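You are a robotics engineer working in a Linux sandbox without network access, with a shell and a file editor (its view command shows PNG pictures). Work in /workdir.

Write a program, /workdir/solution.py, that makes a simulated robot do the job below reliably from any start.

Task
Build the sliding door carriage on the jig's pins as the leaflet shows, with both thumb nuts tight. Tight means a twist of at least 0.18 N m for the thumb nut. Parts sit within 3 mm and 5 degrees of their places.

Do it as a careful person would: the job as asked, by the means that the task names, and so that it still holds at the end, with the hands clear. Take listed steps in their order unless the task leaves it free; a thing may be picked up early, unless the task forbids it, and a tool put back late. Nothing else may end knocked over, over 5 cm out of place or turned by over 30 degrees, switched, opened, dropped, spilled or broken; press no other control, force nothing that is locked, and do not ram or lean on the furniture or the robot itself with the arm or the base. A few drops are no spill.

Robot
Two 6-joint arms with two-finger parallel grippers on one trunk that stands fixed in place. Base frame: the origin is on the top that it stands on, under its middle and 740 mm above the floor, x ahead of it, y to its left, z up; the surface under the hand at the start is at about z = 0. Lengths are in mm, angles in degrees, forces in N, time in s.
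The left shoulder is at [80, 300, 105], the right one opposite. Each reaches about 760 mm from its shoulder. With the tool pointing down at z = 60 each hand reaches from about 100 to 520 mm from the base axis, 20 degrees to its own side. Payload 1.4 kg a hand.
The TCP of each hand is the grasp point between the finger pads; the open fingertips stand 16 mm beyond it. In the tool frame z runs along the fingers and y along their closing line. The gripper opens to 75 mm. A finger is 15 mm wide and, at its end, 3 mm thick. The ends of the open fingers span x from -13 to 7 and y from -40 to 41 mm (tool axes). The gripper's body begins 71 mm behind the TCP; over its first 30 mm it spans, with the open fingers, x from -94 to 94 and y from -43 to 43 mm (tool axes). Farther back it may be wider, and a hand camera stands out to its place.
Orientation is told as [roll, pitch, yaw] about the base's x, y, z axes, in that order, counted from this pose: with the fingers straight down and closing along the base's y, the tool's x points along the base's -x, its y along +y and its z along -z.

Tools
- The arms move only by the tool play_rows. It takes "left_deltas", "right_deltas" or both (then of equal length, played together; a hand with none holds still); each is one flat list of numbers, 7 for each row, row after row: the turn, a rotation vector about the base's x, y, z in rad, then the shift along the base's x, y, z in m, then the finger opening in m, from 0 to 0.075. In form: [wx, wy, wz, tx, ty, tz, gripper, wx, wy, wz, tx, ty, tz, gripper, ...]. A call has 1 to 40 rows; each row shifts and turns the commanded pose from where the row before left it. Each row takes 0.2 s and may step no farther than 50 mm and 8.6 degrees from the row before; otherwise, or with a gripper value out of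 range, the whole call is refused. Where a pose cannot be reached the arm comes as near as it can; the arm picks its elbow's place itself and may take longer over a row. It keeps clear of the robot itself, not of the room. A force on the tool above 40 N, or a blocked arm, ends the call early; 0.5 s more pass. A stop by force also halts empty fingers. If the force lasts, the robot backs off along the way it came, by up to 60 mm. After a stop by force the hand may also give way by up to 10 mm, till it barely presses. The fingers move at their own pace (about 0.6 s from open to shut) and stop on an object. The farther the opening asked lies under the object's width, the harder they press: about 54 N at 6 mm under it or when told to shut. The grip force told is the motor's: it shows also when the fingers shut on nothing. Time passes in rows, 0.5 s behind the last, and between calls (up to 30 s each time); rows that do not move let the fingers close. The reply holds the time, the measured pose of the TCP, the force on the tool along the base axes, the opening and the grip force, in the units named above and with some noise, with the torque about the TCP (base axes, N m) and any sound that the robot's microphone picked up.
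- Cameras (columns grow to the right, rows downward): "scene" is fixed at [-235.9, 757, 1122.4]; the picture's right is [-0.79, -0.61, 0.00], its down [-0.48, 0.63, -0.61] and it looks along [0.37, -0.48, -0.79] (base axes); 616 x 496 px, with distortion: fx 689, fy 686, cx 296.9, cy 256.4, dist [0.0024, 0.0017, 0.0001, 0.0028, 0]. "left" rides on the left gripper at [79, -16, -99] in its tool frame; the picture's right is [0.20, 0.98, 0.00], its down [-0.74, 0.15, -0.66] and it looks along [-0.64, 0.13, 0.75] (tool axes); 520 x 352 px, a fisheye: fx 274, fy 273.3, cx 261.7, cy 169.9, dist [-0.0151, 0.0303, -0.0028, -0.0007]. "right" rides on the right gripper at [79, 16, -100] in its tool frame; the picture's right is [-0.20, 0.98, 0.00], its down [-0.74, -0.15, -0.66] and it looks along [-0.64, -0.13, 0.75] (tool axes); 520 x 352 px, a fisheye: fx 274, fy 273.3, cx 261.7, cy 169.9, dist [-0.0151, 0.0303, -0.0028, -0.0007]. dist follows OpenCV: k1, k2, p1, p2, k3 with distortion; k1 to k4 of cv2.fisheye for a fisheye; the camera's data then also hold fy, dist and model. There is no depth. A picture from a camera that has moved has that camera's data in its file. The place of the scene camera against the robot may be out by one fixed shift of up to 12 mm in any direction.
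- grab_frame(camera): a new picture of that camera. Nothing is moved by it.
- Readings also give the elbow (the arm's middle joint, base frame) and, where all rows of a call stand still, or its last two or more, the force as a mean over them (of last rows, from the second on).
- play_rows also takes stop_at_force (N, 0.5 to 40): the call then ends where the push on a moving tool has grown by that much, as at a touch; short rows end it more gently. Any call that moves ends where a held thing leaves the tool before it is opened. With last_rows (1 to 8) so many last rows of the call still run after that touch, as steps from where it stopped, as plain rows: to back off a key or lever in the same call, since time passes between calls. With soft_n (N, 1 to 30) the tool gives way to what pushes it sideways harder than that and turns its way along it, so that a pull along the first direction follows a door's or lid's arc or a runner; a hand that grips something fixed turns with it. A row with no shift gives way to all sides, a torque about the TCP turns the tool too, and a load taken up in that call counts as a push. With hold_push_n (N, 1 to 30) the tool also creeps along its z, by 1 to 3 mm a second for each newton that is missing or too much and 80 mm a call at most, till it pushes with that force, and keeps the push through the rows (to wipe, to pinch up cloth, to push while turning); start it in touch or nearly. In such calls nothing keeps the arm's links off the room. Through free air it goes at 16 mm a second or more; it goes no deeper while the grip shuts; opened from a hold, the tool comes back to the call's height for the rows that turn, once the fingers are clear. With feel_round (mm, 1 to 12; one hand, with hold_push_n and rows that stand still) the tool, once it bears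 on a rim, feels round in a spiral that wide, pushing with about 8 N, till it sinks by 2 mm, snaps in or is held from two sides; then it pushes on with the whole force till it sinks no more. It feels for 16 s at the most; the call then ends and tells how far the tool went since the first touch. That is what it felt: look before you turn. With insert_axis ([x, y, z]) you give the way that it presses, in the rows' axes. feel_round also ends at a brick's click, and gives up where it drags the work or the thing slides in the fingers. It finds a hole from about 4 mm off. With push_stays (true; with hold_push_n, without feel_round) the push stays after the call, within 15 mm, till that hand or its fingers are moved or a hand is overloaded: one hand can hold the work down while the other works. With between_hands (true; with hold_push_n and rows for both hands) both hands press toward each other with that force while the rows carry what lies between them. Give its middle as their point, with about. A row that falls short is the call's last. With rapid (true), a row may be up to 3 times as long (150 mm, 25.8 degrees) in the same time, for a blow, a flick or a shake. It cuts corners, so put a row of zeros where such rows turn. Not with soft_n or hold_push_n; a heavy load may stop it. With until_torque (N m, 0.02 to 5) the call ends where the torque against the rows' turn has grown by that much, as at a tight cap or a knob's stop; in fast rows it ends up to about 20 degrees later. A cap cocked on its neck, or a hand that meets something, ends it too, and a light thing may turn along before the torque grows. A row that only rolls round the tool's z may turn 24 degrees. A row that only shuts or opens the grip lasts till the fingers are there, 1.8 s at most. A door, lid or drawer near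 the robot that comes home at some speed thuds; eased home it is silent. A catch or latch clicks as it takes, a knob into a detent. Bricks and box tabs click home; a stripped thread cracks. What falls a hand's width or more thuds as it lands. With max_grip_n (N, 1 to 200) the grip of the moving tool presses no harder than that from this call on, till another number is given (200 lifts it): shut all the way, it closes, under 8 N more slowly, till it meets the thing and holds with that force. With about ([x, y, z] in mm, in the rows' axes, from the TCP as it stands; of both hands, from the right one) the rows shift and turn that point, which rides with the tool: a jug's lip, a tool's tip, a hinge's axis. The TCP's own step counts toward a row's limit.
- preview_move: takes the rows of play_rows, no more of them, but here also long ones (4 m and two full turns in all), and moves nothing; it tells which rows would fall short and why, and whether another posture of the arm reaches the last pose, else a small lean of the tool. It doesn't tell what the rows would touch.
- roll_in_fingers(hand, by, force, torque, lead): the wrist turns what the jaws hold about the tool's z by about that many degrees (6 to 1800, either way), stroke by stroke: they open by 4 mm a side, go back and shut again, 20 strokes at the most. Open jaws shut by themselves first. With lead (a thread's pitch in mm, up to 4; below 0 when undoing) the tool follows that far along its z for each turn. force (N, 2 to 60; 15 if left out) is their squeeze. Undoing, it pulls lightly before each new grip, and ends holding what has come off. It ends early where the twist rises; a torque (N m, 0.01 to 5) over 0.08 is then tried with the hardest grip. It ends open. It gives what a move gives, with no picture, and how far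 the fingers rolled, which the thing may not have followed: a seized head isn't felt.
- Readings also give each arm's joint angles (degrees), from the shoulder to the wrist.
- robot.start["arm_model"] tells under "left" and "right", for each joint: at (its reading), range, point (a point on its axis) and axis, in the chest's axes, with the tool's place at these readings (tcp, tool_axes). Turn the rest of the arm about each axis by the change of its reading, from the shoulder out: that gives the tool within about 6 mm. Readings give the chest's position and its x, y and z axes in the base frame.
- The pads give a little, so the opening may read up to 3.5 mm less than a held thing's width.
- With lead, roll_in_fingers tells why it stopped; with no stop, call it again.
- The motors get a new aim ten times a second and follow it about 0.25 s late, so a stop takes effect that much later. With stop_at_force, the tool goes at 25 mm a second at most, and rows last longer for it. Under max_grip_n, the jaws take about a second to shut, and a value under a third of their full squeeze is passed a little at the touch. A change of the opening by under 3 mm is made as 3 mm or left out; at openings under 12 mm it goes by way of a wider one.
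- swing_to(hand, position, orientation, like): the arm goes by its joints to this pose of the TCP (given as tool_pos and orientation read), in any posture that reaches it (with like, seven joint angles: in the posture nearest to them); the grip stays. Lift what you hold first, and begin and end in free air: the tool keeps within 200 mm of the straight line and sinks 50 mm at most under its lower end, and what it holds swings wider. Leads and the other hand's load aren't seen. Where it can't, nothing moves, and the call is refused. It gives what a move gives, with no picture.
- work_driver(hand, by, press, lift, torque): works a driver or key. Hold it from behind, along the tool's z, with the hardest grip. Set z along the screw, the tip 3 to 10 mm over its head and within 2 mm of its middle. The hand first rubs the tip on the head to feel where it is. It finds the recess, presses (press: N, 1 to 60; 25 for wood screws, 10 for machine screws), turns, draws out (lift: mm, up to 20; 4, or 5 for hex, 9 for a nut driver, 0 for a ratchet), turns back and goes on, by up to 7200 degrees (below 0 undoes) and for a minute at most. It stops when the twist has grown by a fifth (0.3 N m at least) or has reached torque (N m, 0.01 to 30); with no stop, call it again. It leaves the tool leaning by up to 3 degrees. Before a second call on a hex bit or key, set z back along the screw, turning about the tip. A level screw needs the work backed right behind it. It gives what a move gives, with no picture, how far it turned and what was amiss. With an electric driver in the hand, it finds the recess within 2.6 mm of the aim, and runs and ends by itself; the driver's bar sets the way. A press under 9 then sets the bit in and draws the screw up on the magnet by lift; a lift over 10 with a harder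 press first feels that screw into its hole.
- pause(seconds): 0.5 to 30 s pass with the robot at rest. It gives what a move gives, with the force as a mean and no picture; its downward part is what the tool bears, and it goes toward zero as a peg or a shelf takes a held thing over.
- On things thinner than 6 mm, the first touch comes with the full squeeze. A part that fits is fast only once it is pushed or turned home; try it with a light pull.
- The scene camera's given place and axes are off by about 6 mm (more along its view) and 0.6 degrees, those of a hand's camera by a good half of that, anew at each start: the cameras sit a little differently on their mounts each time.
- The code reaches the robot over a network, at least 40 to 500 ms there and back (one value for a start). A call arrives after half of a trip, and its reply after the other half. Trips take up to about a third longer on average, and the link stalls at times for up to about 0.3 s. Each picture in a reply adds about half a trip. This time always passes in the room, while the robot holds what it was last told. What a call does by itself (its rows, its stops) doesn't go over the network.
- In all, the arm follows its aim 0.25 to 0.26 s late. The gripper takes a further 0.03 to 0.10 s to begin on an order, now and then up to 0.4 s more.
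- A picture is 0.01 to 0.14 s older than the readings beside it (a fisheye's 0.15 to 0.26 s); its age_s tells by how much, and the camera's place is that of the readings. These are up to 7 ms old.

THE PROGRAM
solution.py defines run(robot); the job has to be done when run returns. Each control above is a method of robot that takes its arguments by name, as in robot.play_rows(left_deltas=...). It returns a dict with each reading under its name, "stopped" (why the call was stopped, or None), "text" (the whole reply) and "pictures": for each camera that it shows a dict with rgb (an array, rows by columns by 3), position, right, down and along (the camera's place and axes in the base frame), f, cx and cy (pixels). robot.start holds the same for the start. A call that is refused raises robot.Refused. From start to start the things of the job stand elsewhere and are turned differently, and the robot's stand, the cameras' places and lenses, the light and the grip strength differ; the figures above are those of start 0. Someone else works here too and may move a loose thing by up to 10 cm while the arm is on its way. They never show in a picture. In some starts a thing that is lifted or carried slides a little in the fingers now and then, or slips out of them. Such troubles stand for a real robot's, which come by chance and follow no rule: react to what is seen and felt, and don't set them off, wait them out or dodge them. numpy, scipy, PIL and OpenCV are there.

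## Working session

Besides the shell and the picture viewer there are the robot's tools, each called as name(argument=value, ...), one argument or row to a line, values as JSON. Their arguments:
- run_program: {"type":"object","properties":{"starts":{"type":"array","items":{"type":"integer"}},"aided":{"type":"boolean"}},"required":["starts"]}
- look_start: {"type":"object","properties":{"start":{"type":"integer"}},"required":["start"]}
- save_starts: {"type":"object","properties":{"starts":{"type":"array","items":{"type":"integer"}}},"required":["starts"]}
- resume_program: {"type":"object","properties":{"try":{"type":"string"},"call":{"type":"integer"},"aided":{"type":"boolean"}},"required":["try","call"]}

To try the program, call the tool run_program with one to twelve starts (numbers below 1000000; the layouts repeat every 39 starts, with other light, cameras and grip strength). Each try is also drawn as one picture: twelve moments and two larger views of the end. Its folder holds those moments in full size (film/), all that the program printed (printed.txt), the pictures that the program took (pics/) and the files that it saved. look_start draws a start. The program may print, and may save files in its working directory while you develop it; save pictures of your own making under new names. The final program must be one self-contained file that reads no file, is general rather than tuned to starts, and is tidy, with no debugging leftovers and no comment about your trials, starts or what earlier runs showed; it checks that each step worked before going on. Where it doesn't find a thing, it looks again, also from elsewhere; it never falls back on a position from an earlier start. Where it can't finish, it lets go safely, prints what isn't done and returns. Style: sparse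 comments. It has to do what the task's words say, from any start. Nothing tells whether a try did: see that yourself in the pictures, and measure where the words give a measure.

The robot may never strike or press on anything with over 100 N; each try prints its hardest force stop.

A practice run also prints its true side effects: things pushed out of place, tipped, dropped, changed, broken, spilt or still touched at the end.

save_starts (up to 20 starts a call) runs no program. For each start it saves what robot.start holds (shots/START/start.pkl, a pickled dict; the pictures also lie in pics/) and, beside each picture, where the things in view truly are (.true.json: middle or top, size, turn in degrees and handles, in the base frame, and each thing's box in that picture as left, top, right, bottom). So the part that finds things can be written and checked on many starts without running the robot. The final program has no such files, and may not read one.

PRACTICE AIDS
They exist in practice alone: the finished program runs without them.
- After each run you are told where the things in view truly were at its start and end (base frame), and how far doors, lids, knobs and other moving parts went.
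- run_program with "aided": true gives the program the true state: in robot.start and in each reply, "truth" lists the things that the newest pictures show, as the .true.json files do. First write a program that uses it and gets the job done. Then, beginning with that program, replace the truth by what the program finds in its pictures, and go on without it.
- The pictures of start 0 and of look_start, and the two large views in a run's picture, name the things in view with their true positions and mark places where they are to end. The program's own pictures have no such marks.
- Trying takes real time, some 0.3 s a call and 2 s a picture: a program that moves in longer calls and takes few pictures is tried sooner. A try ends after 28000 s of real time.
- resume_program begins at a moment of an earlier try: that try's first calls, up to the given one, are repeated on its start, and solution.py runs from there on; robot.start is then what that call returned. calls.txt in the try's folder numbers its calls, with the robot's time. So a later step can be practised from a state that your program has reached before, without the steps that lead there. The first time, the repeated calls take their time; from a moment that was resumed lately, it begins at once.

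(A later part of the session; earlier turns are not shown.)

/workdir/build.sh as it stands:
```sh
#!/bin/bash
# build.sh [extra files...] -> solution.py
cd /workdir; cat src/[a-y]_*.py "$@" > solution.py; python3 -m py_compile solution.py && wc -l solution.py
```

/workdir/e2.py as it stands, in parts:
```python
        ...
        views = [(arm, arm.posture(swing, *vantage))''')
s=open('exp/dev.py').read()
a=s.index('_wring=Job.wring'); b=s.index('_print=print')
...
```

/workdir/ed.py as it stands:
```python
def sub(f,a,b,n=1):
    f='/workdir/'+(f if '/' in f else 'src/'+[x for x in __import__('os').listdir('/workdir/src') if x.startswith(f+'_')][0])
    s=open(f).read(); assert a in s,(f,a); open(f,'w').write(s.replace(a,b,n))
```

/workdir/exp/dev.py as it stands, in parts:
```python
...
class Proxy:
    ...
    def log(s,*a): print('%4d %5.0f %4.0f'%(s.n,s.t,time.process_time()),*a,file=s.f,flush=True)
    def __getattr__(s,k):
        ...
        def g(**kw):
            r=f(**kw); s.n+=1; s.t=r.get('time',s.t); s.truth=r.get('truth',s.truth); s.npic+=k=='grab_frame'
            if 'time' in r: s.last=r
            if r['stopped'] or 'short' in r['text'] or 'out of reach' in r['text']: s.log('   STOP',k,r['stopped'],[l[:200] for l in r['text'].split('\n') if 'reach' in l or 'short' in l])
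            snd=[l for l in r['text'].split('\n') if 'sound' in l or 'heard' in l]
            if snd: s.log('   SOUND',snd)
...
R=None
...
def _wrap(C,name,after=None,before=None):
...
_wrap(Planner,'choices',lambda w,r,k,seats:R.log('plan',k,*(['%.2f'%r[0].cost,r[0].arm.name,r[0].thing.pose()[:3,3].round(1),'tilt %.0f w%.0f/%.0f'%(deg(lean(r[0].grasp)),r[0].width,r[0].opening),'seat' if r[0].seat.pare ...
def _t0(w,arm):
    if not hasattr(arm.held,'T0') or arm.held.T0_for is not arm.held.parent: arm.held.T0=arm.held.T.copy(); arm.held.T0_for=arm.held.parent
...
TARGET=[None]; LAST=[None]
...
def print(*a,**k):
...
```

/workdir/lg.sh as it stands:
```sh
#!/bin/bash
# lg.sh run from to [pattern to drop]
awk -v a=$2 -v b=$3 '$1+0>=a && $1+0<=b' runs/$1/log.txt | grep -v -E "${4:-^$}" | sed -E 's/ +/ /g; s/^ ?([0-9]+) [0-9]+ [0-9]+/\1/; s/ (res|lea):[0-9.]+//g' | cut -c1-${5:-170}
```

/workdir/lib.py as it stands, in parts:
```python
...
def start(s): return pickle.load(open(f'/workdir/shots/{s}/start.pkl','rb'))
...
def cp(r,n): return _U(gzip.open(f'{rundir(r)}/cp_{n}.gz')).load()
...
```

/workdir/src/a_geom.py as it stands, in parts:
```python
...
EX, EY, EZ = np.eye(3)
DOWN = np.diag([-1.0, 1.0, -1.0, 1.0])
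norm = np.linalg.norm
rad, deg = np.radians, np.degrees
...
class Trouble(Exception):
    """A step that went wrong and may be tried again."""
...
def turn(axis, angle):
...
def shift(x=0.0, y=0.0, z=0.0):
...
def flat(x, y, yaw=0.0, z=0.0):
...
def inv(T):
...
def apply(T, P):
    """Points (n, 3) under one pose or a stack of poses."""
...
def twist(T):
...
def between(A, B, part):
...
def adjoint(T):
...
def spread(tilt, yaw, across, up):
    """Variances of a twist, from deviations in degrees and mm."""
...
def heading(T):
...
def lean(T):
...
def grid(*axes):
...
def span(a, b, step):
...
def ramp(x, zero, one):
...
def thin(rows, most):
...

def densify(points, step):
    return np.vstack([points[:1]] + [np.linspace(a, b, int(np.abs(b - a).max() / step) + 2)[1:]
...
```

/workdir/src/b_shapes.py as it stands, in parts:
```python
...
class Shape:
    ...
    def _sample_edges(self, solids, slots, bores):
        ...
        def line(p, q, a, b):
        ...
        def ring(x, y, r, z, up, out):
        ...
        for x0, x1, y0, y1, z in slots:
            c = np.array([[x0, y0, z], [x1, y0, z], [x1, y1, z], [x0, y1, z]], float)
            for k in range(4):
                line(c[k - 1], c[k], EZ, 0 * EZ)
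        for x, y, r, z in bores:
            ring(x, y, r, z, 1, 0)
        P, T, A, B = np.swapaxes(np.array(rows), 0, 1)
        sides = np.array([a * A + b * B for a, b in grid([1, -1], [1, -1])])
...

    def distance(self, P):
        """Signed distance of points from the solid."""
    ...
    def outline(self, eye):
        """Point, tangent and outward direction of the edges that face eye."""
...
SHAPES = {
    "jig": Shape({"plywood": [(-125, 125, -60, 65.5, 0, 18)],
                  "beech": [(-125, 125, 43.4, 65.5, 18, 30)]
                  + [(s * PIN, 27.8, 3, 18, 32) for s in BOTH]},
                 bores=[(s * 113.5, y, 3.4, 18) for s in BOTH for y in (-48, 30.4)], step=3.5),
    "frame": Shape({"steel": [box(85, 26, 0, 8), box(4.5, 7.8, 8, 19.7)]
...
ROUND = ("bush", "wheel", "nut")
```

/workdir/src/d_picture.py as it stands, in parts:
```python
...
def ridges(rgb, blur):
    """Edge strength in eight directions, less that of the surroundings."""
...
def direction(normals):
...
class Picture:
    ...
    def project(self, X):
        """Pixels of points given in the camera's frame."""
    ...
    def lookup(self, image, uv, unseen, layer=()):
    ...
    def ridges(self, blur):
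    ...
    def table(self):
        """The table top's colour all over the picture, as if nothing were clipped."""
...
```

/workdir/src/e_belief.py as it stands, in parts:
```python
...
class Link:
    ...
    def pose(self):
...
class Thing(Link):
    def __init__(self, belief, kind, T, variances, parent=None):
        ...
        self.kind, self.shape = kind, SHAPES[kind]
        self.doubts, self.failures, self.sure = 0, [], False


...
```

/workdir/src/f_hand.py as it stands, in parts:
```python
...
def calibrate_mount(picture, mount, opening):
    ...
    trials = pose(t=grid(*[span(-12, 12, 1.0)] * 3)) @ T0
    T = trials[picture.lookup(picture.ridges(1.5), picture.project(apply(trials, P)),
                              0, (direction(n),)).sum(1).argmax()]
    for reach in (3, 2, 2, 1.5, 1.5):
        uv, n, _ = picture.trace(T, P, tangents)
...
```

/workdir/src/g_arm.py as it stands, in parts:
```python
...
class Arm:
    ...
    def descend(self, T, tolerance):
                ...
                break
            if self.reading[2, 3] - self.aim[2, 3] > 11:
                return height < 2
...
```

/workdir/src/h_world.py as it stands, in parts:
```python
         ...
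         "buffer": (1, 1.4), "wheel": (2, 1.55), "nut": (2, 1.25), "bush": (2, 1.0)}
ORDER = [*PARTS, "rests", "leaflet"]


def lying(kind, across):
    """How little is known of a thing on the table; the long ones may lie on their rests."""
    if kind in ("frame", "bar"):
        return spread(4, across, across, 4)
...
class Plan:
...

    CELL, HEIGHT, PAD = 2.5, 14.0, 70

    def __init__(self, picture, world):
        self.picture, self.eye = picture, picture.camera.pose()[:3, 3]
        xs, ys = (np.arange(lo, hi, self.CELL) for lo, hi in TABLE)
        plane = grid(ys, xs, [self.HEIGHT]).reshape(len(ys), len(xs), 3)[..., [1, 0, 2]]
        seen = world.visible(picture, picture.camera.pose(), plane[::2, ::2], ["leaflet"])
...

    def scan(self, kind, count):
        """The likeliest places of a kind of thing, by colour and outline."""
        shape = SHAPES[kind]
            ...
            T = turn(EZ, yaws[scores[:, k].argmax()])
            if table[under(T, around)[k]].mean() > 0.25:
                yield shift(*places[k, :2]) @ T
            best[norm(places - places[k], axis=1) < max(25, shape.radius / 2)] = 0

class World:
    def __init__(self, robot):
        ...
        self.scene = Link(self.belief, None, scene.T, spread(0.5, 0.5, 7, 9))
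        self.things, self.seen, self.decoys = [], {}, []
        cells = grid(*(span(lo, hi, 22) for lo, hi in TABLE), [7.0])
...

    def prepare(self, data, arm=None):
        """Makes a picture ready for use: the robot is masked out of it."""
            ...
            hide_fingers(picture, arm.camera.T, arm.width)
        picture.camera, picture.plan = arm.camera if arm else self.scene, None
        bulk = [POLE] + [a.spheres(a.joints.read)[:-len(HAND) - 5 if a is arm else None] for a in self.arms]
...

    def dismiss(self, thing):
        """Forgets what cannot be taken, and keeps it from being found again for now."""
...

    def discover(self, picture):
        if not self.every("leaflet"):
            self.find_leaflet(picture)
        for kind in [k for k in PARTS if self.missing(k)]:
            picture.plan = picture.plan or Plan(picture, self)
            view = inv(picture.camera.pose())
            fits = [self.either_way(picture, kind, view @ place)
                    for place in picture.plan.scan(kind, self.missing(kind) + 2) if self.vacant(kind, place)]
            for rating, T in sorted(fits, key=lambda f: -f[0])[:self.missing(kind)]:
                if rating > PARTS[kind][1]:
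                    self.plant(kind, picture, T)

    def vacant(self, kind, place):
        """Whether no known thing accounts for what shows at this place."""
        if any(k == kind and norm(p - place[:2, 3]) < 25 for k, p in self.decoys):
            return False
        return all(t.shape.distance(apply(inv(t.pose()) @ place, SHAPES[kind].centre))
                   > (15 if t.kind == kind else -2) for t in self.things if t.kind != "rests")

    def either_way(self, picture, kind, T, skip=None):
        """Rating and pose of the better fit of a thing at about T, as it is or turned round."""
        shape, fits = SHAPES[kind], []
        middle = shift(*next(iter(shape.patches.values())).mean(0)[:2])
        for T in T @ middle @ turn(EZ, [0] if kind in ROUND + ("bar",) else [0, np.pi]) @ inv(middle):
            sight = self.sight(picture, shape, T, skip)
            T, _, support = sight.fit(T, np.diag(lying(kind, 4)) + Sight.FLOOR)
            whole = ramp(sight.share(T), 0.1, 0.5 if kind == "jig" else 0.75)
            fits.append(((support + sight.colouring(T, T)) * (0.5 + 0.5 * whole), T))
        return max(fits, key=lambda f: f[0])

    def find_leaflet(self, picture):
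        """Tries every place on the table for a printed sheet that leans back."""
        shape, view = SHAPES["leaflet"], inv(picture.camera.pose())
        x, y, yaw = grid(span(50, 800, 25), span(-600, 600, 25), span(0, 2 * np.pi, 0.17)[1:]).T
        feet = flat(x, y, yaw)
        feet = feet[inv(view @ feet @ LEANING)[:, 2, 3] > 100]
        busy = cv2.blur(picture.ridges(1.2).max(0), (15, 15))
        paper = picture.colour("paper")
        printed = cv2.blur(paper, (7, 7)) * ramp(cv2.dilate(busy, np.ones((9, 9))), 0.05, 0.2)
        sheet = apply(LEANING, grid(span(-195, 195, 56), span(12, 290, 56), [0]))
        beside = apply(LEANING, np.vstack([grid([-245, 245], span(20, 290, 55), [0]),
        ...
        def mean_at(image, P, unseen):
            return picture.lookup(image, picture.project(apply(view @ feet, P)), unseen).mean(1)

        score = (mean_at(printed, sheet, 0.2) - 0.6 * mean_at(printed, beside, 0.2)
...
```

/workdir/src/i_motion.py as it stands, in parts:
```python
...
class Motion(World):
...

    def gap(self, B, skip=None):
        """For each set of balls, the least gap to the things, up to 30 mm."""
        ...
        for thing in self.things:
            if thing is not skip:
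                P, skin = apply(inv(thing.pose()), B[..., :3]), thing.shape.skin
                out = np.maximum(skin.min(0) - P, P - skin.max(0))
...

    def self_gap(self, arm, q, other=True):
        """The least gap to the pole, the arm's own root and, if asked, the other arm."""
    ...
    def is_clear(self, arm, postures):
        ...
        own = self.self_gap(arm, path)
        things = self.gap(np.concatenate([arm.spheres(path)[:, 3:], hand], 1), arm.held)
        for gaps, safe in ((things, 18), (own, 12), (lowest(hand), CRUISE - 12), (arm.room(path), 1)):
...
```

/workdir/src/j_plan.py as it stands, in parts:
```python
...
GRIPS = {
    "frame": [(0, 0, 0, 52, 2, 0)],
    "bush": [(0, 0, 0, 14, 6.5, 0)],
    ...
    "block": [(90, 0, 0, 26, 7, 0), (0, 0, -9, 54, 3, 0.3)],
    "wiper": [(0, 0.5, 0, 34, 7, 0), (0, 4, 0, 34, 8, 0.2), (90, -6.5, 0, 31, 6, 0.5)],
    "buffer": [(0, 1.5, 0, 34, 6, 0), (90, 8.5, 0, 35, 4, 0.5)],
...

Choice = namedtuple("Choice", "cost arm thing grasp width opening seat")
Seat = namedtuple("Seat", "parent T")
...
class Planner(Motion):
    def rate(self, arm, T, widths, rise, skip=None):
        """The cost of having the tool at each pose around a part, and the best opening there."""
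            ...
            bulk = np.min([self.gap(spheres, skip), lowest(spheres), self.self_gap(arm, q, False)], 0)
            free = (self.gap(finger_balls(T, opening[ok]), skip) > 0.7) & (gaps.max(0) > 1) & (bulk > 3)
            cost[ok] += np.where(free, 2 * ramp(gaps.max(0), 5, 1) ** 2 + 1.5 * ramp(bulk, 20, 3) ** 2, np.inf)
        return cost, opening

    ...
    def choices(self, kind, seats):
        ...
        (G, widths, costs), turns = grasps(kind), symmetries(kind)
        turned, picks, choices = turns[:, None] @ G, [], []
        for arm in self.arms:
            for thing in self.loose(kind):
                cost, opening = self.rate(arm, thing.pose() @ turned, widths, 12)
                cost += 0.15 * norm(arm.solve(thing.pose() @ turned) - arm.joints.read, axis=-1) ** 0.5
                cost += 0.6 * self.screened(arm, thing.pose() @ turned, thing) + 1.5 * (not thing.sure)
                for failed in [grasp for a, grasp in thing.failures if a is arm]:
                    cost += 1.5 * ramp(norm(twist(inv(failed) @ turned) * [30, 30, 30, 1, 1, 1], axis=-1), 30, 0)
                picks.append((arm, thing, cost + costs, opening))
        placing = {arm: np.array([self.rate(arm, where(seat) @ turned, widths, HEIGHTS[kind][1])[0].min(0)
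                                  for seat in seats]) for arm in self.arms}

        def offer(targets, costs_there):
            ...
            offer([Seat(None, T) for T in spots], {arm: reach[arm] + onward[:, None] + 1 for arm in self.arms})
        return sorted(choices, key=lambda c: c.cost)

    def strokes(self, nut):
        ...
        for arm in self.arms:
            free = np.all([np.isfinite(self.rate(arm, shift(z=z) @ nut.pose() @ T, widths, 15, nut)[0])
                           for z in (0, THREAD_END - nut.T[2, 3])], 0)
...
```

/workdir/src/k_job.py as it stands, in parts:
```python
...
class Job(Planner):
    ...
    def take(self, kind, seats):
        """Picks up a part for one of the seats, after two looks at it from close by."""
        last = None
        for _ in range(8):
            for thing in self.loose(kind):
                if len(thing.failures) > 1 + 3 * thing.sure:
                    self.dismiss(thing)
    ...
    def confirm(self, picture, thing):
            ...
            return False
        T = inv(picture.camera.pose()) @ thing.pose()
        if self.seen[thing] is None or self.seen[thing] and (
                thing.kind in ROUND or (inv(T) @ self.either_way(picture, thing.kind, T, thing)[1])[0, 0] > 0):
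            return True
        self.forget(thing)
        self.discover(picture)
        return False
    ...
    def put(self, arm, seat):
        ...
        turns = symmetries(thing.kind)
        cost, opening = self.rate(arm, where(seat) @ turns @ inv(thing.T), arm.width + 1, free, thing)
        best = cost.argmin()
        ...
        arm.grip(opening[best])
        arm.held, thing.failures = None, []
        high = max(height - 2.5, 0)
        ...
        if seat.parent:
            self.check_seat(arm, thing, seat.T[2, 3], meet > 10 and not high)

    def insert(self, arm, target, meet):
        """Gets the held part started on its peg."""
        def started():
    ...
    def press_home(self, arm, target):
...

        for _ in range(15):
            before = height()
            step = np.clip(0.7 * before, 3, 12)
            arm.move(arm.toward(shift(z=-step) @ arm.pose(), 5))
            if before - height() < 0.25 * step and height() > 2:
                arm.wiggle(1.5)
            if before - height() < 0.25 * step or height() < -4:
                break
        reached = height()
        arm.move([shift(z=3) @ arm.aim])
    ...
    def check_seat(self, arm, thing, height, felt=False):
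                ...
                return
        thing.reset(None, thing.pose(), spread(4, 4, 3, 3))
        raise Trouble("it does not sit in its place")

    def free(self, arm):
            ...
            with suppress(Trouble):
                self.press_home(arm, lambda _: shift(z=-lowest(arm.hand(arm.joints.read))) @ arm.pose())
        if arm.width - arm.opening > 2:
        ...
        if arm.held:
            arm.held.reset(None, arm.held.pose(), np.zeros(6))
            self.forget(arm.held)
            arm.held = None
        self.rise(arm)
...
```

View /workdir/v/m.png

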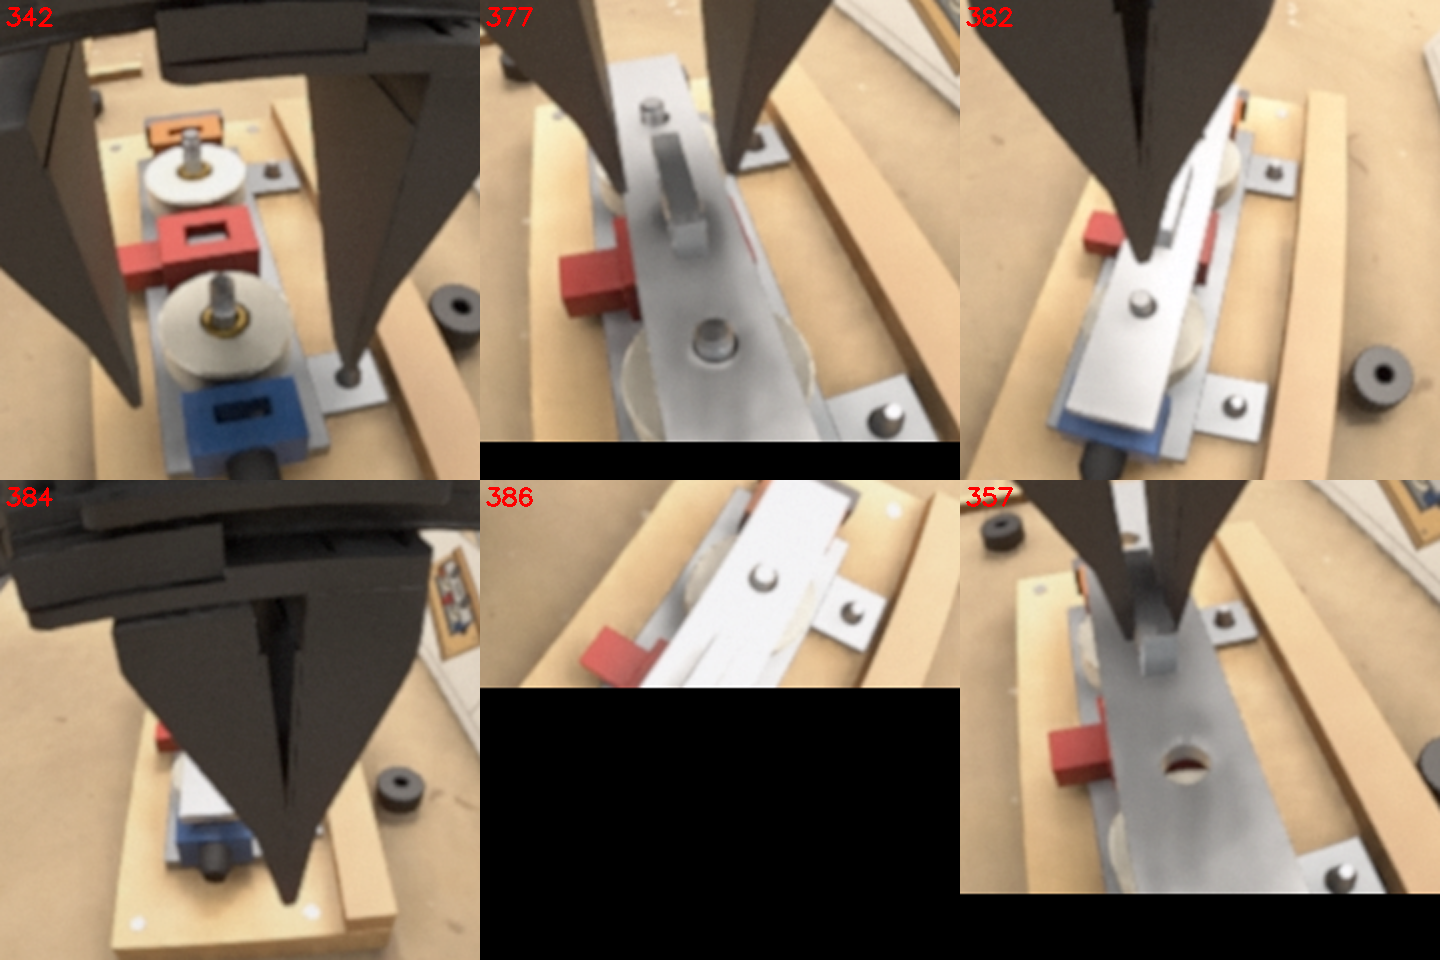

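```bash
cd /workdir; n=$(grep "left the tool" runs/015_start1/log.txt | head -1 | awk '{print $1}'); ./lg.sh 015_start1 $((n-10)) $((n+4)) '' 130 | head -30; echo; n=$(grep "left the tool" runs/015_start0/log.txt | head -1 | awk '{print $1}'); ./lg.sh 015_start0 $((n-4)) $((n+14)) 'descended' 130; echo;  ./lg.sh 015_start4 189 215 '' 130 | head -20; grep -h SLID runs/015_*/log.txt | sed -E 's/ +/ /g' | cut -c1-80
```

```text
69 look r jig:0.77 fra:0.78 wip:0.90 whe:0.89 bus:0.65 
69 plan frame 0.17 right [205.9 27.5 -0.4] tilt 0 w52/68 seat [ 0. -11. 18.]
71 look r jig:0.73 fra:0.76 wip:0.87 whe:0.92 bus:0.73 
74 descended [ 0.05 -0.23 0.21] [-0.12 0.64 -0.15]
75 grip 44.0 -> 51.4 [-0.2 -0.6 1.1] 51.3
77 look r jig:0.76 fra:0.70 wip:0.88 whe:0.90 bus:0.67 held [ 0.28 0.32 0.28 0.02 -0.15 -0.73]
78 STOP play_rows stopped in row 9 (right hand): the held thing left the tool; the commanded pose is now the measured one []
78 PRINT Mishap while fitting the frame: the right arm was stopped: stopped in row 9 (right hand): the held thing left the tool; t
78 forget frame [339. -55. 83.] 0
79 look s jig:0.66 bar:0.90 wip:0.90 whe:0.84 nut:0.84 
81 look r jig:0.73 bar:0.84 wip:0.86 whe:0.90 nut:0.69 

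442 grip 20.0 -> 26.6 [ 1.2 -0.2 1.9] 52.9
444 look r nut:0.75 held [ 0.04 0.07 -0. -0.22 0.01 0.02]
445 STOP play_rows stopped in row 33 (right hand): the held thing left the tool; the commanded pose is now the measured one []
445 PRINT Mishap while fitting the nut: the right arm was stopped: stopped in row 33 (right hand): the held thing left the tool; t
445 forget nut [396. -95. 82.] 0
446 plant nut [ 403. -123. 0.] 0 ?
446 look s jig:0.92 fra:0.64 bar:0.67 blo:0.57 wip:0.75 buf:0.49 whe:0.73 nut:0.82 nut:0.68 
448 look r jig:0.79 nut:0.72 
448 plan nut 0.57 right [ 404. -124.3 -0. ] tilt 0 w28/44 seat [43. 0. 38.]
450 look r buf:0.76 nut:0.64 
450 plan nut 0.38 right [ 403.7 -124.1 -0. ] tilt 0 w28/44 seat [43. 0. 38.]
452 look r buf:0.92 nut:0.85 
456 grip 20.0 -> 26.7 [0.7 0. 2.1] 53.8
458 look r buf:0.82 nut:0.86 held [ 0.04 0.17 -0. 0.08 0.03 0.31]

189 look r jig:0.81 fra:0.80 buf:0.96 whe:0.79 nut:0.72 
189 PUT wheel [42.61 0.01 10.11] tilt 0.2 yaw 105.0
189 plan wheel 0.85 left [530.7 178.5 0. ] tilt 23 w44/60 seat [-43. 0. 10.]
194 look l whe:0.80 
194 plan wheel 0.72 left [530.5 178.5 -0. ] tilt 23 w44/60 seat [-43. 0. 10.]
196 look l whe:0.80 
199 descended [-0.6 -0.64 -0.23] [ 2.32 -1.99 8.64]
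199 PRINT Mishap while fitting the wheel: something is under the fingers
200 plan wheel 0.88 left [530.3 178.6 -0. ] tilt 23 w44/54 seat [-43. 0. 10.]
202 look l whe:0.86 
202 plan wheel 0.80 left [529.6 178.7 -0. ] tilt 23 w44/54 seat [-43. 0. 10.]
204 look l whe:0.81 
208 descended [-0.03 0. 0.11] [ 0.11 -0.77 0.68]
209 grip 36.0 -> 42.2 [-0.6 -0.1 0.2] 58.5
211 look l whe:0.80 held [-0.01 -0.85 0.01 -0.26 -0.02 -0.41]
213 look l jig:0.91 fra:0.90 bar:0.88 blo:0.90 buf:0.83 whe:0.90 whe:0.81 bus:0.71 held [ 0.01 -0.72 -0. -0.19 -0.07 -0.5 ]
 108 236 173 SLID bush [ 0.02 -3.29 -0. ] [-0.62 -0.04 0.31]
```

```bash
cd /workdir; cat > e3.py <<'E'
from ed import sub
# memory
sub('a','''def densify(''','''def piecewise(function, rows):
    return np.concatenate([function(part) for part in np.array_split(rows, 1 + len(rows) // 2000)])


def densify(''')
sub('f','''    T = trials[picture.lookup(picture.ridges(1.5), picture.project(apply(trials, P)),
                              0, (direction(n),)).sum(1).argmax()]
''','''    T = trials[piecewise(lambda T: picture.lookup(picture.ridges(1.5), picture.project(apply(T, P)),
                                                  0, (direction(n),)).sum(1), trials).argmax()]
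''')
sub('h','''            return picture.lookup(image, picture.project(apply(view @ feet, P)), unseen).mean(1)
''','''            return piecewise(lambda T: picture.lookup(image, picture.project(apply(T, P)), unseen).mean(1), view @ feet)
''')
# through holes
sub('b','''            c = np.array([[x0, y0, z], [x1, y0, z], [x1, y1, z], [x0, y1, z]], float)
            for k in range(4):
                line(c[k - 1], c[k], EZ, 0 * EZ)
        for x, y, r, z in bores:
            ring(x, y, r, z, 1, 0)
''','''            c = np.array([[x0, y0, 0], [x1, y0, 0], [x1, y1, 0], [x0, y1, 0]], float)
            for k in range(4):
                line(c[k - 1] + z * EZ, c[k] + z * EZ, EZ, 0 * EZ)
                line(c[k - 1], c[k], -EZ, 0 * EZ)
        for x, y, r, z in bores:
            ring(x, y, r, z, 1, 0)
            ring(x, y, r, 0, -1, 0)
''')
# gap moves to World
s=open('src/i_motion.py').read(); a=s.index('    def gap(self, B'); b=s.index('    def self_gap'); g=s[a:b]
open('src/i_motion.py','w').write(s[:a]+s[b:])
sub('h','    def prepare(self, data',g+'    def prepare(self, data')
# descend
sub('g','if self.reading[2, 3] - self.aim[2, 3] > 11:','if self.reading[2, 3] - self.aim[2, 3] > (10 if self.force[2] > 6 else 20):')
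# placing
sub('j','"frame": [(0, 0, 0, 52, 2, 0)]','"frame": [(0, 0, 0, 52, 2.5, 0)]')
sub('k','self.rate(arm, where(seat) @ turns @ inv(thing.T), arm.width + 1, free, thing)','self.rate(arm, shift(z=3) @ where(seat) @ turns @ inv(thing.T), arm.width + 1, free - 3, thing)')
sub('k','''        for _ in range(15):
            before = height()
            step = np.clip(0.7 * before, 3, 12)
            arm.move(arm.toward(shift(z=-step) @ arm.pose(), 5))
            if before - height() < 0.25 * step and height() > 2:
                arm.wiggle(1.5)
            if before - height() < 0.25 * step or height() < -4:
                break
''','''        def stuck():
            return before - height() < 0.25 * step

        radii = [4, 3.5, 3, 2]
        for _ in range(15):
            before = height()
            step = np.clip(0.7 * before, 3, 12)
            arm.move(arm.toward(shift(z=-step) @ between(arm.pose(), target(before), 0.5), 5))
            while stuck() and height() > 2 and radii:
                arm.wiggle(radii.pop())
            if stuck() or height() < -4:
                break
''')
sub('k','''                self.press_home(arm, lambda _: shift(z=-lowest(arm.hand(arm.joints.read))) @ arm.pose())''',
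'''                ground = shift(z=-lowest(arm.hand(arm.joints.read))) @ arm.pose()
                self.press_home(arm, lambda height: shift(z=height) @ ground)''')
sub('j','''                picks.append((arm, thing, cost + costs, opening))
        placing = {arm: np.array([self.rate(arm, where(seat) @ turned, widths, HEIGHTS[kind][1])[0].min(0)
                                  for seat in seats]) for arm in self.arms}
''','''                picks.append((arm, thing, cost + costs, opening))
        placing = {arm: np.array([self.rate(arm, where(seat) @ turned, widths, HEIGHTS[kind][1], things)[0].min(0)
                                  for seat in seats]) for arm in self.arms}
''')
sub('j','''        turned, picks, choices = turns[:, None] @ G, [], []
        for arm in self.arms:
            for thing in self.loose(kind):
''','''        things, turned, picks, choices = self.loose(kind), turns[:, None] @ G, [], []
        for arm in self.arms:
            for thing in things:
''')
sub('j','def rate(self, arm, T, widths, rise, skip=None)','def rate(self, arm, T, widths, rise, skip=())')
sub('j','widths, 15, nut)','widths, 15, [nut])')
sub('k','free - 3, thing)','free - 3, [thing])')
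sub('h','def gap(self, B, skip=None)','def gap(self, B, skip=())')
sub('h','            if thing is not skip:\n                P, skin','            if thing not in skip:\n                P, skin')
sub('i','hand], 1), arm.held)','hand], 1), [arm.held])')
E
python3 e3.py; export OMP_NUM_THREADS=1 OPENBLAS_NUM_THREADS=1; python3 t27.py | head -4; grep -n "either_way\|lying(" src/*.py | cut -c1-170
```

```text
base 89.16796875
init peak 51 MB rss 141 max 146 0.2s
look peak 130 MB rss 250 max 250 4.5s
look2 peak 129 MB rss 321 max 330 0.7s
src/h_world.py:11:def lying(kind, across):
src/h_world.py:247:            fits = [self.either_way(picture, kind, view @ place)
src/h_world.py:260:    def either_way(self, picture, kind, T, skip=None):
src/h_world.py:266:            T, _, support = sight.fit(T, np.diag(lying(kind, 4)) + Sight.FLOOR)
src/h_world.py:311:            thing = self.add(kind, flat(*p[:2], heading(T)), lying(kind, 12))
src/k_job.py:109:                thing.kind in ROUND or (inv(T) @ self.either_way(picture, thing.kind, T, thing)[1])[0, 0] > 0):
src/k_job.py:119:            thing.loosen(lying(thing.kind, 4))
src/k_job.py:123:            thing.loosen(lying(thing.kind, 4))
src/k_job.py:169:                    if seat.parent else lying(thing.kind, 2))
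```

```bash
cd /workdir; cat > e4.py <<'E'
from ed import sub
sub('e','self.doubts, self.failures, self.sure = 0, [], False','self.doubts, self.failures, self.sure, self.fallen = 0, [], False, False')
sub('h','picture.camera, picture.plan = arm.camera if arm else self.scene, None','picture.camera = arm.camera if arm else self.scene')
sub('h','self.things, self.seen, self.decoys = [], {}, []','self.things, self.seen, self.decoys, self.fallen = [], {}, [], {}')
sub('h','''ORDER = [*PARTS, "rests", "leaflet"]
''','''ORDER = [*PARTS, "rests", "leaflet"]
# The turns about x and y, in degrees, by which a part may tip over when it falls.
TIPPED = {"bush": [(0, 103), (0, 180)], "wheel": [(0, 90)], "nut": [(0, 90), (0, 180)],
          "block": [(0, 90), (0, -90), (-90, 0), (180, 0)], "wiper": [(90, 0), (0, 90), (0, -90)],
          "buffer": [(90, 0), (0, -90)]}
''')
sub('h','''    CELL, HEIGHT, PAD = 2.5, 14.0, 70

    def __init__(self, picture, world):
        self.picture, self.eye = picture, picture.camera.pose()[:3, 3]
''','''    CELL, HEIGHT, PAD = 2.5, 14.0, 70

    def __init__(self, picture, world, level=0.0):
        self.picture, self.eye, self.level = picture, picture.camera.pose()[:3, 3] - level * EZ, level
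''')
sub('h','plane = grid(ys, xs, [self.HEIGHT])','plane = grid(ys, xs, [level + self.HEIGHT])')
sub('h','''    def scan(self, kind, count):
        """The likeliest places of a kind of thing, by colour and outline."""''','''    def scan(self, kind, count, bare=0.25):
        """The likeliest places of a kind of thing, by colour and outline, with some bare table around."""''')
sub('h','''            if table[under(T, around)[k]].mean() > 0.25:
                yield shift(*places[k, :2]) @ T
''','''            if table[under(T, around)[k]].mean() >= bare:
                yield shift(*places[k, :2], self.level) @ T
''')
s=open('src/h_world.py').read()
a=s.index('    def discover(self'); b=s.index('    def find_leaflet')
s=s[:a]+'''    def discover(self, picture):
        if not self.every("leaflet"):
            self.find_leaflet(picture)
        view, plan = inv(picture.camera.pose()), None
        for kind in [k for k in PARTS if self.missing(k)]:
            plan = plan or Plan(picture, self)
            fits = [self.either_way(picture, kind, view @ place)
                    for place in plan.scan(kind, self.missing(kind) + 2) if self.vacant(kind, place)]
            for rating, T in sorted(fits, key=lambda f: -f[0])[:self.missing(kind)]:
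                if rating > PARTS[kind][1]:
                    self.plant(kind, picture, T)
            if kind in self.fallen and picture.fisheye and self.missing(kind):
                self.hunt(picture, kind)

    def vacant(self, kind, place, kinds=PARTS.keys() | {"leaflet"}):
        """Whether no known thing of these kinds accounts for what shows at this place."""
        if any(k == kind and norm(p - place[:2, 3]) < 25 for k, p in self.decoys):
            return False
        return all(t.shape.distance(apply(inv(t.pose()) @ place, SHAPES[kind].centre))
                   > (15 if t.kind == kind else -2) for t in self.things if t.kind in kinds)

    def rated_fit(self, picture, kind, T, S, skip):
        sight = self.sight(picture, SHAPES[kind], T, skip)
        T, _, support = sight.fit(T, S + Sight.FLOOR)
        whole = ramp(sight.share(T), 0.1, 0.5 if kind == "jig" else 0.75)
        return (support + sight.colouring(T, T)) * (0.5 + 0.5 * whole), T

    def either_way(self, picture, kind, T, skip=None):
        """Rating and pose of the better fit of a thing at about T, as it is or turned round."""
        middle = shift(*next(iter(SHAPES[kind].patches.values())).mean(0)[:2])
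        turns = middle @ turn(EZ, [0] if kind in ROUND + ("bar",) else [0, np.pi]) @ inv(middle)
        return max((self.rated_fit(picture, kind, T, np.diag(lying(kind, 4)), skip) for T in T @ turns),
                   key=lambda f: f[0])

    def hunt(self, picture, kind):
        """Looks for a fallen part in any attitude, on the table or on top of other things."""
        shape, eye, places = SHAPES[kind], picture.camera.pose()[:3, 3], []
        for level in (10,) if kind in TIPPED else (0, 20, 45):
            for place in Plan(picture, self, level).scan(kind, 4 if kind in TIPPED else 2, 0):
                place = self.landed(picture, shape, place)
                near = norm(place[:2, 3] - self.fallen[kind]) < 220 and norm(place[:3, 3] - eye) < 20 * shape.radius
                if near and self.vacant(kind, place, [kind]):
                    places.append(place)
        rating, T = max((self.any_way(picture, kind, place) for place in places), key=lambda f: f[0], default=(0, 0))
        if rating > PARTS[kind][1] - 0.1:
            self.plant_fallen(kind, picture, T)

    def any_way(self, picture, kind, place, skip=None):
        """Rating and pose of the best fit of a fallen part near a place, however it lies."""
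        shape, fits = SHAPES[kind], []
        for roll, pitch in rad([(0, 0), *TIPPED.get(kind, [])]):
            count = 1 if kind in ROUND and pitch % np.pi == 0 else 12 if kind in TIPPED else 2
            for yaw in heading(place) + np.arange(count) * 2 * np.pi / count:
                T = shift(*apply(place, shape.centre)) @ turn(EZ, yaw) @ turn(EY, pitch) @ turn(EX, roll)
                T = self.landed(picture, shape, T @ shift(*-shape.centre), skip)
                S = self.askew(kind, T, skip)
                rating, T = self.rated_fit(picture, kind, inv(picture.camera.pose()) @ T, S, skip)
                fits.append((rating - 0.08 * bool(roll or pitch), T))
        return max(fits, key=lambda f: f[0])

    def landed(self, picture, shape, T, skip=None):
        """The lowest pose along the line of sight at which the shape is not sunk into anything."""
        ray = picture.camera.pose()[:3, 3] - apply(T, shape.centre)
        T = pose(t=np.outer(span(0, 70, 2) - apply(T, shape.skin)[:, 2].min(), ray / ray[2])) @ T
        gaps = self.gap(balls(apply(T, thin(shape.skin, 150)))[..., None, :], [skip])
        return T[((gaps < -1.5).mean(1) < 0.04).argmax()]

    def askew(self, kind, T, skip=None):
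        """Covariance of a fallen part at about T: it may lean on what is near it."""
        shape = SHAPES[kind]
        near = self.gap(balls(apply(T, shape.skin)), [skip]) < 12
        yaw = 0 if kind in ROUND and lean(T) < 1 else 12 if kind in TIPPED else 5
        A = adjoint(inv(T) @ shift(*apply(T, shape.centre)))
        return A @ np.diag(spread(12 if near else 1.5, yaw, 2 + shape.radius / 10, 5 if near else 0.7)) @ A.T

'''+s[b:]
s=s.rstrip('\n')+'''

    def plant_fallen(self, kind, picture, T):
        T = picture.camera.pose() @ T
        S = self.askew(kind, T)
        thing = self.add(kind, T, S)
        thing.fallen = True
        self.seen[thing] = self.observe(picture, thing)
'''
open('src/h_world.py','w').write(s+'\n\n')
sub('h','''            thing = self.add(kind, flat(*p[:2], heading(T)), lying(kind, 12))
''','''            thing = self.add(kind, flat(*p[:2], heading(T)), lying(kind, 12))
            thing.fallen = kind in self.fallen
''')
sub('h','''    def dismiss(self, thing):''','''    def lose(self, thing):
        """Notes that a part has fallen from where it was last known."""
        self.fallen[thing.kind] = thing.pose()[:2, 3]
        self.forget(thing)

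    def dismiss(self, thing):''')
# confirm
sub('k','''        T = inv(picture.camera.pose()) @ thing.pose()
        if self.seen[thing] is None or self.seen[thing] and (
                thing.kind in ROUND or (inv(T) @ self.either_way(picture, thing.kind, T, thing)[1])[0, 0] > 0):
            return True
        self.forget(thing)
''','''        if self.seen[thing] is None:
            return True
        kind, T = thing.kind, inv(picture.camera.pose()) @ thing.pose()
        if self.seen[thing]:
            _, best = (self.any_way(picture, kind, thing.pose(), thing) if thing.fallen
                       else self.either_way(picture, kind, T, thing))
            agreement = np.diag(inv(T) @ best)
            if agreement[2] > 0.9 and (agreement[0] > 0.5 or kind in ROUND + ("bar",)):
                return True
            if thing.fallen:
                self.forget(thing)
                self.plant_fallen(kind, picture, best)
                return False
        self.forget(thing)
''')
sub('k','''        last = None
        for _ in range(8):
''','''        last = None
        self.search([kind], 12)
        for _ in range(8):
''')
sub('k','''            arm.held.reset(None, arm.held.pose(), np.zeros(6))
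            self.forget(arm.held)
''','''            arm.held.reset(None, arm.held.pose(), np.zeros(6))
            self.lose(arm.held)
''')
sub('k','''        thing.reset(None, thing.pose(), spread(4, 4, 3, 3))
''','''        thing.reset(None, thing.pose(), spread(4, 4, 3, 3))
        thing.fallen, self.fallen[thing.kind] = True, thing.pose()[:2, 3]
''')
sub('k','arm.held, thing.failures = None, []','arm.held, thing.failures, thing.fallen = None, [], False')
sub('k','''            self.check_seat(arm, thing, seat.T[2, 3], meet > 10 and not high)
''','''            self.check_seat(arm, thing, seat.T[2, 3], meet > 10 and not high)
        elif seat.T[2, 2] < 0.99:
            self.lose(thing)
''')
# planner
sub('j','''            free = (self.gap(finger_balls(T, opening[ok]), skip) > 0.7) & (gaps.max(0) > 1) & (bulk > 3)
            cost[ok] += np.where(free, 2 * ramp(gaps.max(0), 5, 1) ** 2 + 1.5 * ramp(bulk, 20, 3) ** 2, np.inf)
''','''            tips = finger_balls(T, opening[ok])
            free = (self.gap(tips, skip) > 0.7) & (lowest(tips) > 0) & (gaps.max(0) > 1) & (bulk > 3)
            cost[ok] += np.where(free, 2 * ramp(gaps.max(0), 5, 1) ** 2 + 1.5 * ramp(bulk, 20, 3) ** 2
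                                 + 6 * T[:, 2, 1] ** 2, np.inf)
''')
sub('j','''        things, turned, picks, choices = self.loose(kind), turns[:, None] @ G, [], []
''','''        things = [t for t in self.loose(kind) if t.fallen and t.sure] or self.loose(kind)
        turned, picks, choices = turns[:, None] @ G, [], []
''')
sub('j','''                for failed in [grasp for a, grasp in thing.failures if a is arm]:
                    cost += 1.5 * ramp(norm(twist(inv(failed) @ turned) * [30, 30, 30, 1, 1, 1], axis=-1), 30, 0)
                picks.append((arm, thing, cost + costs, opening))
''','''                picks.append((arm, thing, cost + costs + mistrust(arm, thing, turned), opening))
''')
sub('j','''        return sorted(choices, key=lambda c: c.cost)
''','''        choices += [c for thing in things if thing.pose()[2, 2] < 0.75 for c in self.rightings(thing)]
        return sorted(choices, key=lambda c: c.cost)

    def rightings(self, thing):
        """Ways to take a part that has tipped over, and to set it down so that it falls back toward its foot."""
        G, widths = round_grasps(thing.kind)
        level = np.abs((thing.pose() @ G)[:, 2, 1]) < 0.3
        G, widths = G[level], widths[level]
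        spots = thin(self.spots(thing.kind), 12)[:, :2, 3]
        yaws, tilts = turn(EZ, span(0, 2 * np.pi, 0.5)[1:]), turn(EY, -rad([-32, -22, 0, 22, 32, 40]))
        P = (shift(*spots.T, 20)[:, None] @ yaws).reshape(-1, 1, 4, 4) @ tilts @ DOWN
        for arm in self.arms:
            cost, opening = self.rate(arm, thing.pose() @ G, widths, 12)
            cost += mistrust(arm, thing, G)
            there = self.rate(arm, P, 30, 15)[0] if np.isfinite(cost).any() else np.zeros(P.shape[:2])
            for g, k in grid(np.flatnonzero(np.isfinite(cost)), np.flatnonzero(np.isfinite(there.min(0)))):
                T = P[there[:, k].argmin(), k] @ inv(G[g])
                left, now = np.arccos(np.clip([T[2, 2], thing.pose()[2, 2]], -1, 1))
                if left < now - rad(40):
                    seat = Seat(None, shift(z=-apply(T, thing.shape.skin)[:, 2].min()) @ T)
                    yield Choice(cost[g] + there[:, k].min() + 2 + 12 * max(left - (now - rad(80)).clip(0.2), 0) ** 2,
                                 arm, thing, G[g], widths[g], opening[g], seat)
''')
sub('j','''Choice = namedtuple(''','''def round_grasps(kind):
    """Tool poses all round the middle of a part, with their widths."""
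    shape, rows = SHAPES[kind], []
    for angle, x, y, width, tip, _ in GRIPS[kind]:
        for flip, tilt, depth in grid([0, 180], span(-180, 170, 10), [4, 1]):
            G = flat(x, y, rad(angle + flip), (tip + shape.height) / 2) @ turn(EY, rad(tilt)) @ DOWN @ shift(1, 0, depth - 16)
            if shape.distance(finger_balls(G, width)[:, :3]).min() > -1:
                rows += [(S @ G, width) for S in symmetries(kind)]
    return [np.array(column) for column in zip(*rows)]


def mistrust(arm, thing, G):
    """A cost for grasps that are like those that have failed."""
    return sum(1.5 * ramp(norm(twist(inv(failed) @ G) * [30, 30, 30, 1, 1, 1], axis=-1), 30, 0)
               for a, failed in thing.failures if a is arm)


Choice = namedtuple(''')
E
python3 e4.py; cat > t28.py <<'E'
from lib import *
w=cp('015_start0',[int(f.split('_')[-1][:-3]) for f in sorted(glob.glob('runs/015_start0/cp_*'),key=os.path.getmtime)][1])
w.fallen={}
for t in w.things: t.fallen=False
for kind in TIPPED:
    t=w.loose(kind)[-1]; T0=t.T.copy()
    for r,p in TIPPED[kind]:
        line='%s %d %d:'%(kind,r,p); t0=time.time()
        for yaw in (0,1.2,2.5,4,5.2):
            T=flat(T0[0,3]*.3+220,T0[1,3],yaw)@turn(EY,rad(p))@turn(EX,rad(r)); t.T=shift(z=-apply(T,t.shape.skin)[:,2].min())@T; t.fallen=True
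            c=w.choices(kind,w.open_seats(kind))
            line+=' | none' if not c else ' | %.1f pick %.0f left %.0f'%(c[0].cost,deg(lean(t.T@c[0].grasp)),deg(np.arccos(c[0].seat.T[2,2].clip(-1,1))))
        print(line,'%.0fs'%(time.time()-t0),flush=True)
    t.T=T0; t.fallen=False
E
export OMP_NUM_THREADS=1 OPENBLAS_NUM_THREADS=1; python3 t28.py
```

```text
bush 0 103: | none | none | none | 3.4 pick 33 left 38 | 2.3 pick 33 left 30 8s
bush 0 180: | none | none | none | none | none 11s
wheel 0 90: | 3.3 pick 20 left 30 | 2.1 pick 40 left 10 | 2.2 pick 40 left 18 | 2.1 pick 40 left 10 | 3.5 pick 20 left 30 11s
nut 0 90: | 3.3 pick 20 left 30 | 2.4 pick 30 left 20 | 2.2 pick 40 left 18 | 2.1 pick 40 left 10 | 3.2 pick 33 left 20 5s
nut 0 180: | 2.2 pick 40 left 100 | 2.2 pick 40 left 100 | 2.2 pick 40 left 100 | 2.2 pick 40 left 100 | 2.2 pick 40 left 100 8s
block 0 90: | 5.0 pick 10 left 40 | 2.5 pick 30 left 20 | 2.2 pick 40 left 18 | 2.2 pick 40 left 18 | 2.3 pick 30 left 20 5s
block 0 -90: | 2.2 pick 40 left 18 | 2.3 pick 40 left 10 | 3.6 pick 20 left 30 | 3.3 pick 20 left 30 | 2.3 pick 40 left 18 5s
block -90 0: | 2.1 pick 40 left 10 | 2.2 pick 40 left 18 | 2.2 pick 40 left 18 | 3.5 pick 20 left 30 | 5.0 pick 10 left 40 5s
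block 180 0: | 2.5 pick 30 left 110 | 2.4 pick 30 left 110 | 2.4 pick 40 left 108 | 2.3 pick 40 left 108 | 2.5 pick 30 left 110 5s
wiper 90 0: | 2.3 pick 30 left 20 | 3.3 pick 20 left 30 | 2.3 pick 30 left 20 | 2.2 pick 40 left 18 | 2.2 pick 40 left 18 6s
wiper 0 90: | none | none | none | none | none 2s
wiper 0 -90: | 2.2 pick 40 left 18 | 2.2 pick 40 left 10 | 3.3 pick 20 left 30 | 2.3 pick 30 left 20 | 2.2 pick 40 left 10 6s
buffer 90 0: | 2.3 pick 30 left 20 | 3.4 pick 20 left 30 | 2.3 pick 30 left 20 | 2.2 pick 40 left 18 | 2.2 pick 40 left 18 5s
buffer 0 -90: | 2.2 pick 40 left 18 | 2.4 pick 30 left 20 | 3.3 pick 20 left 30 | 2.3 pick 30 left 20 | 3.0 pick 30 left 20 5s
```

```bash
cd /workdir; cat > e5.py <<'E'
from ed import sub
sub('j','if left < now - rad(40):','if left < now + 0.2:')
sub('h','"bush": [(0, 103), (0, 180)]','"bush": [(0, 103)]')
sub('j','(90, -6.5, 0, 31, 6, 0.5)],','(90, -6.5, 0, 31, 6, 0.5), (0, -17, 0, 40, 4, 3)],')
s=open('exp/dev.py').read()
s=s.replace("def _t0(","""_wrap(World,'plant_fallen',lambda w,r,k,p,T:R.log('  FALLEN',k,w.things[-1].pose()[:3,3].round(),'up',w.things[-1].pose()[:3,2],w.seen[w.things[-1]]))
_wrap(World,'any_way',lambda w,r,p,k,pl,*a:R.log('  any',k,pl[:3,3].round(),'%.2f'%r[0],'up',(p.camera.pose()@r[1])[:3,2]))
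def _t0(""")
s=s.replace("            if 'time' in r: s.last=r\n","            if 'time' in r: s.last=r\n            if s.t>LIMIT[0]: raise RuntimeError('time limit')\n").replace("R=None\n","R=None; LIMIT=[2300]\n",1)
open('exp/dev.py','w').write(s)
E
python3 e5.py; cat > exp/drop.py <<'E'
_put=Job.put; DROPPED=set(); _r=[None]
def put(w,arm,seat):
    if _r[0] is None: _r[0]=np.random.default_rng(int(abs(R.start['left_tool_pos'][2]*1000+R.start['right_tool_pos'][0]*10)))
    r=_r[0]; k=arm.held.kind
    if seat.parent and k not in DROPPED:
        DROPPED.add(k); LIMIT[0]=R.t+450
        if r.random()<.65:
            jig=w.every('jig')[0].pose()
            for _ in range(10):
                tilt=r.choice([0,0,50]) if k not in('frame','bar') else 0
                p=apply(jig,[r.uniform(-130,130),r.uniform(-85,35)-60*(tilt>0),0])
                T=arm.pose().copy(); T[:2,3]=p[:2]; T=shift(*T[:3,3])@turn(EZ,r.uniform(-.5,.5))@pose(T[:3,:3])
                if tilt: T=arm.place(arm.posture(*arm.bearing(p),120,tilt))
                T=shift(z=82-lowest(arm.hand(arm.solve(T))))@T
                if np.isfinite(arm.strain(T,0)):
                    w.travel(arm,T); R.log('DROP',k,tilt,(inv(jig)@arm.held.pose())[:3,3].round(),arm.held.pose()[:3,3].round())
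                    arm.grip(min(arm.width+12,75)); arm.held_width=200; TARGET[0]=None
                    raise Trouble('test drop')
    return _put(w,arm,seat)
Job.put=put
Job.tighten=lambda w,s:None
E
./build.sh exp/dev.py exp/drop.py; python3 -c "import solution"
```

```text
2116 solution.py
```

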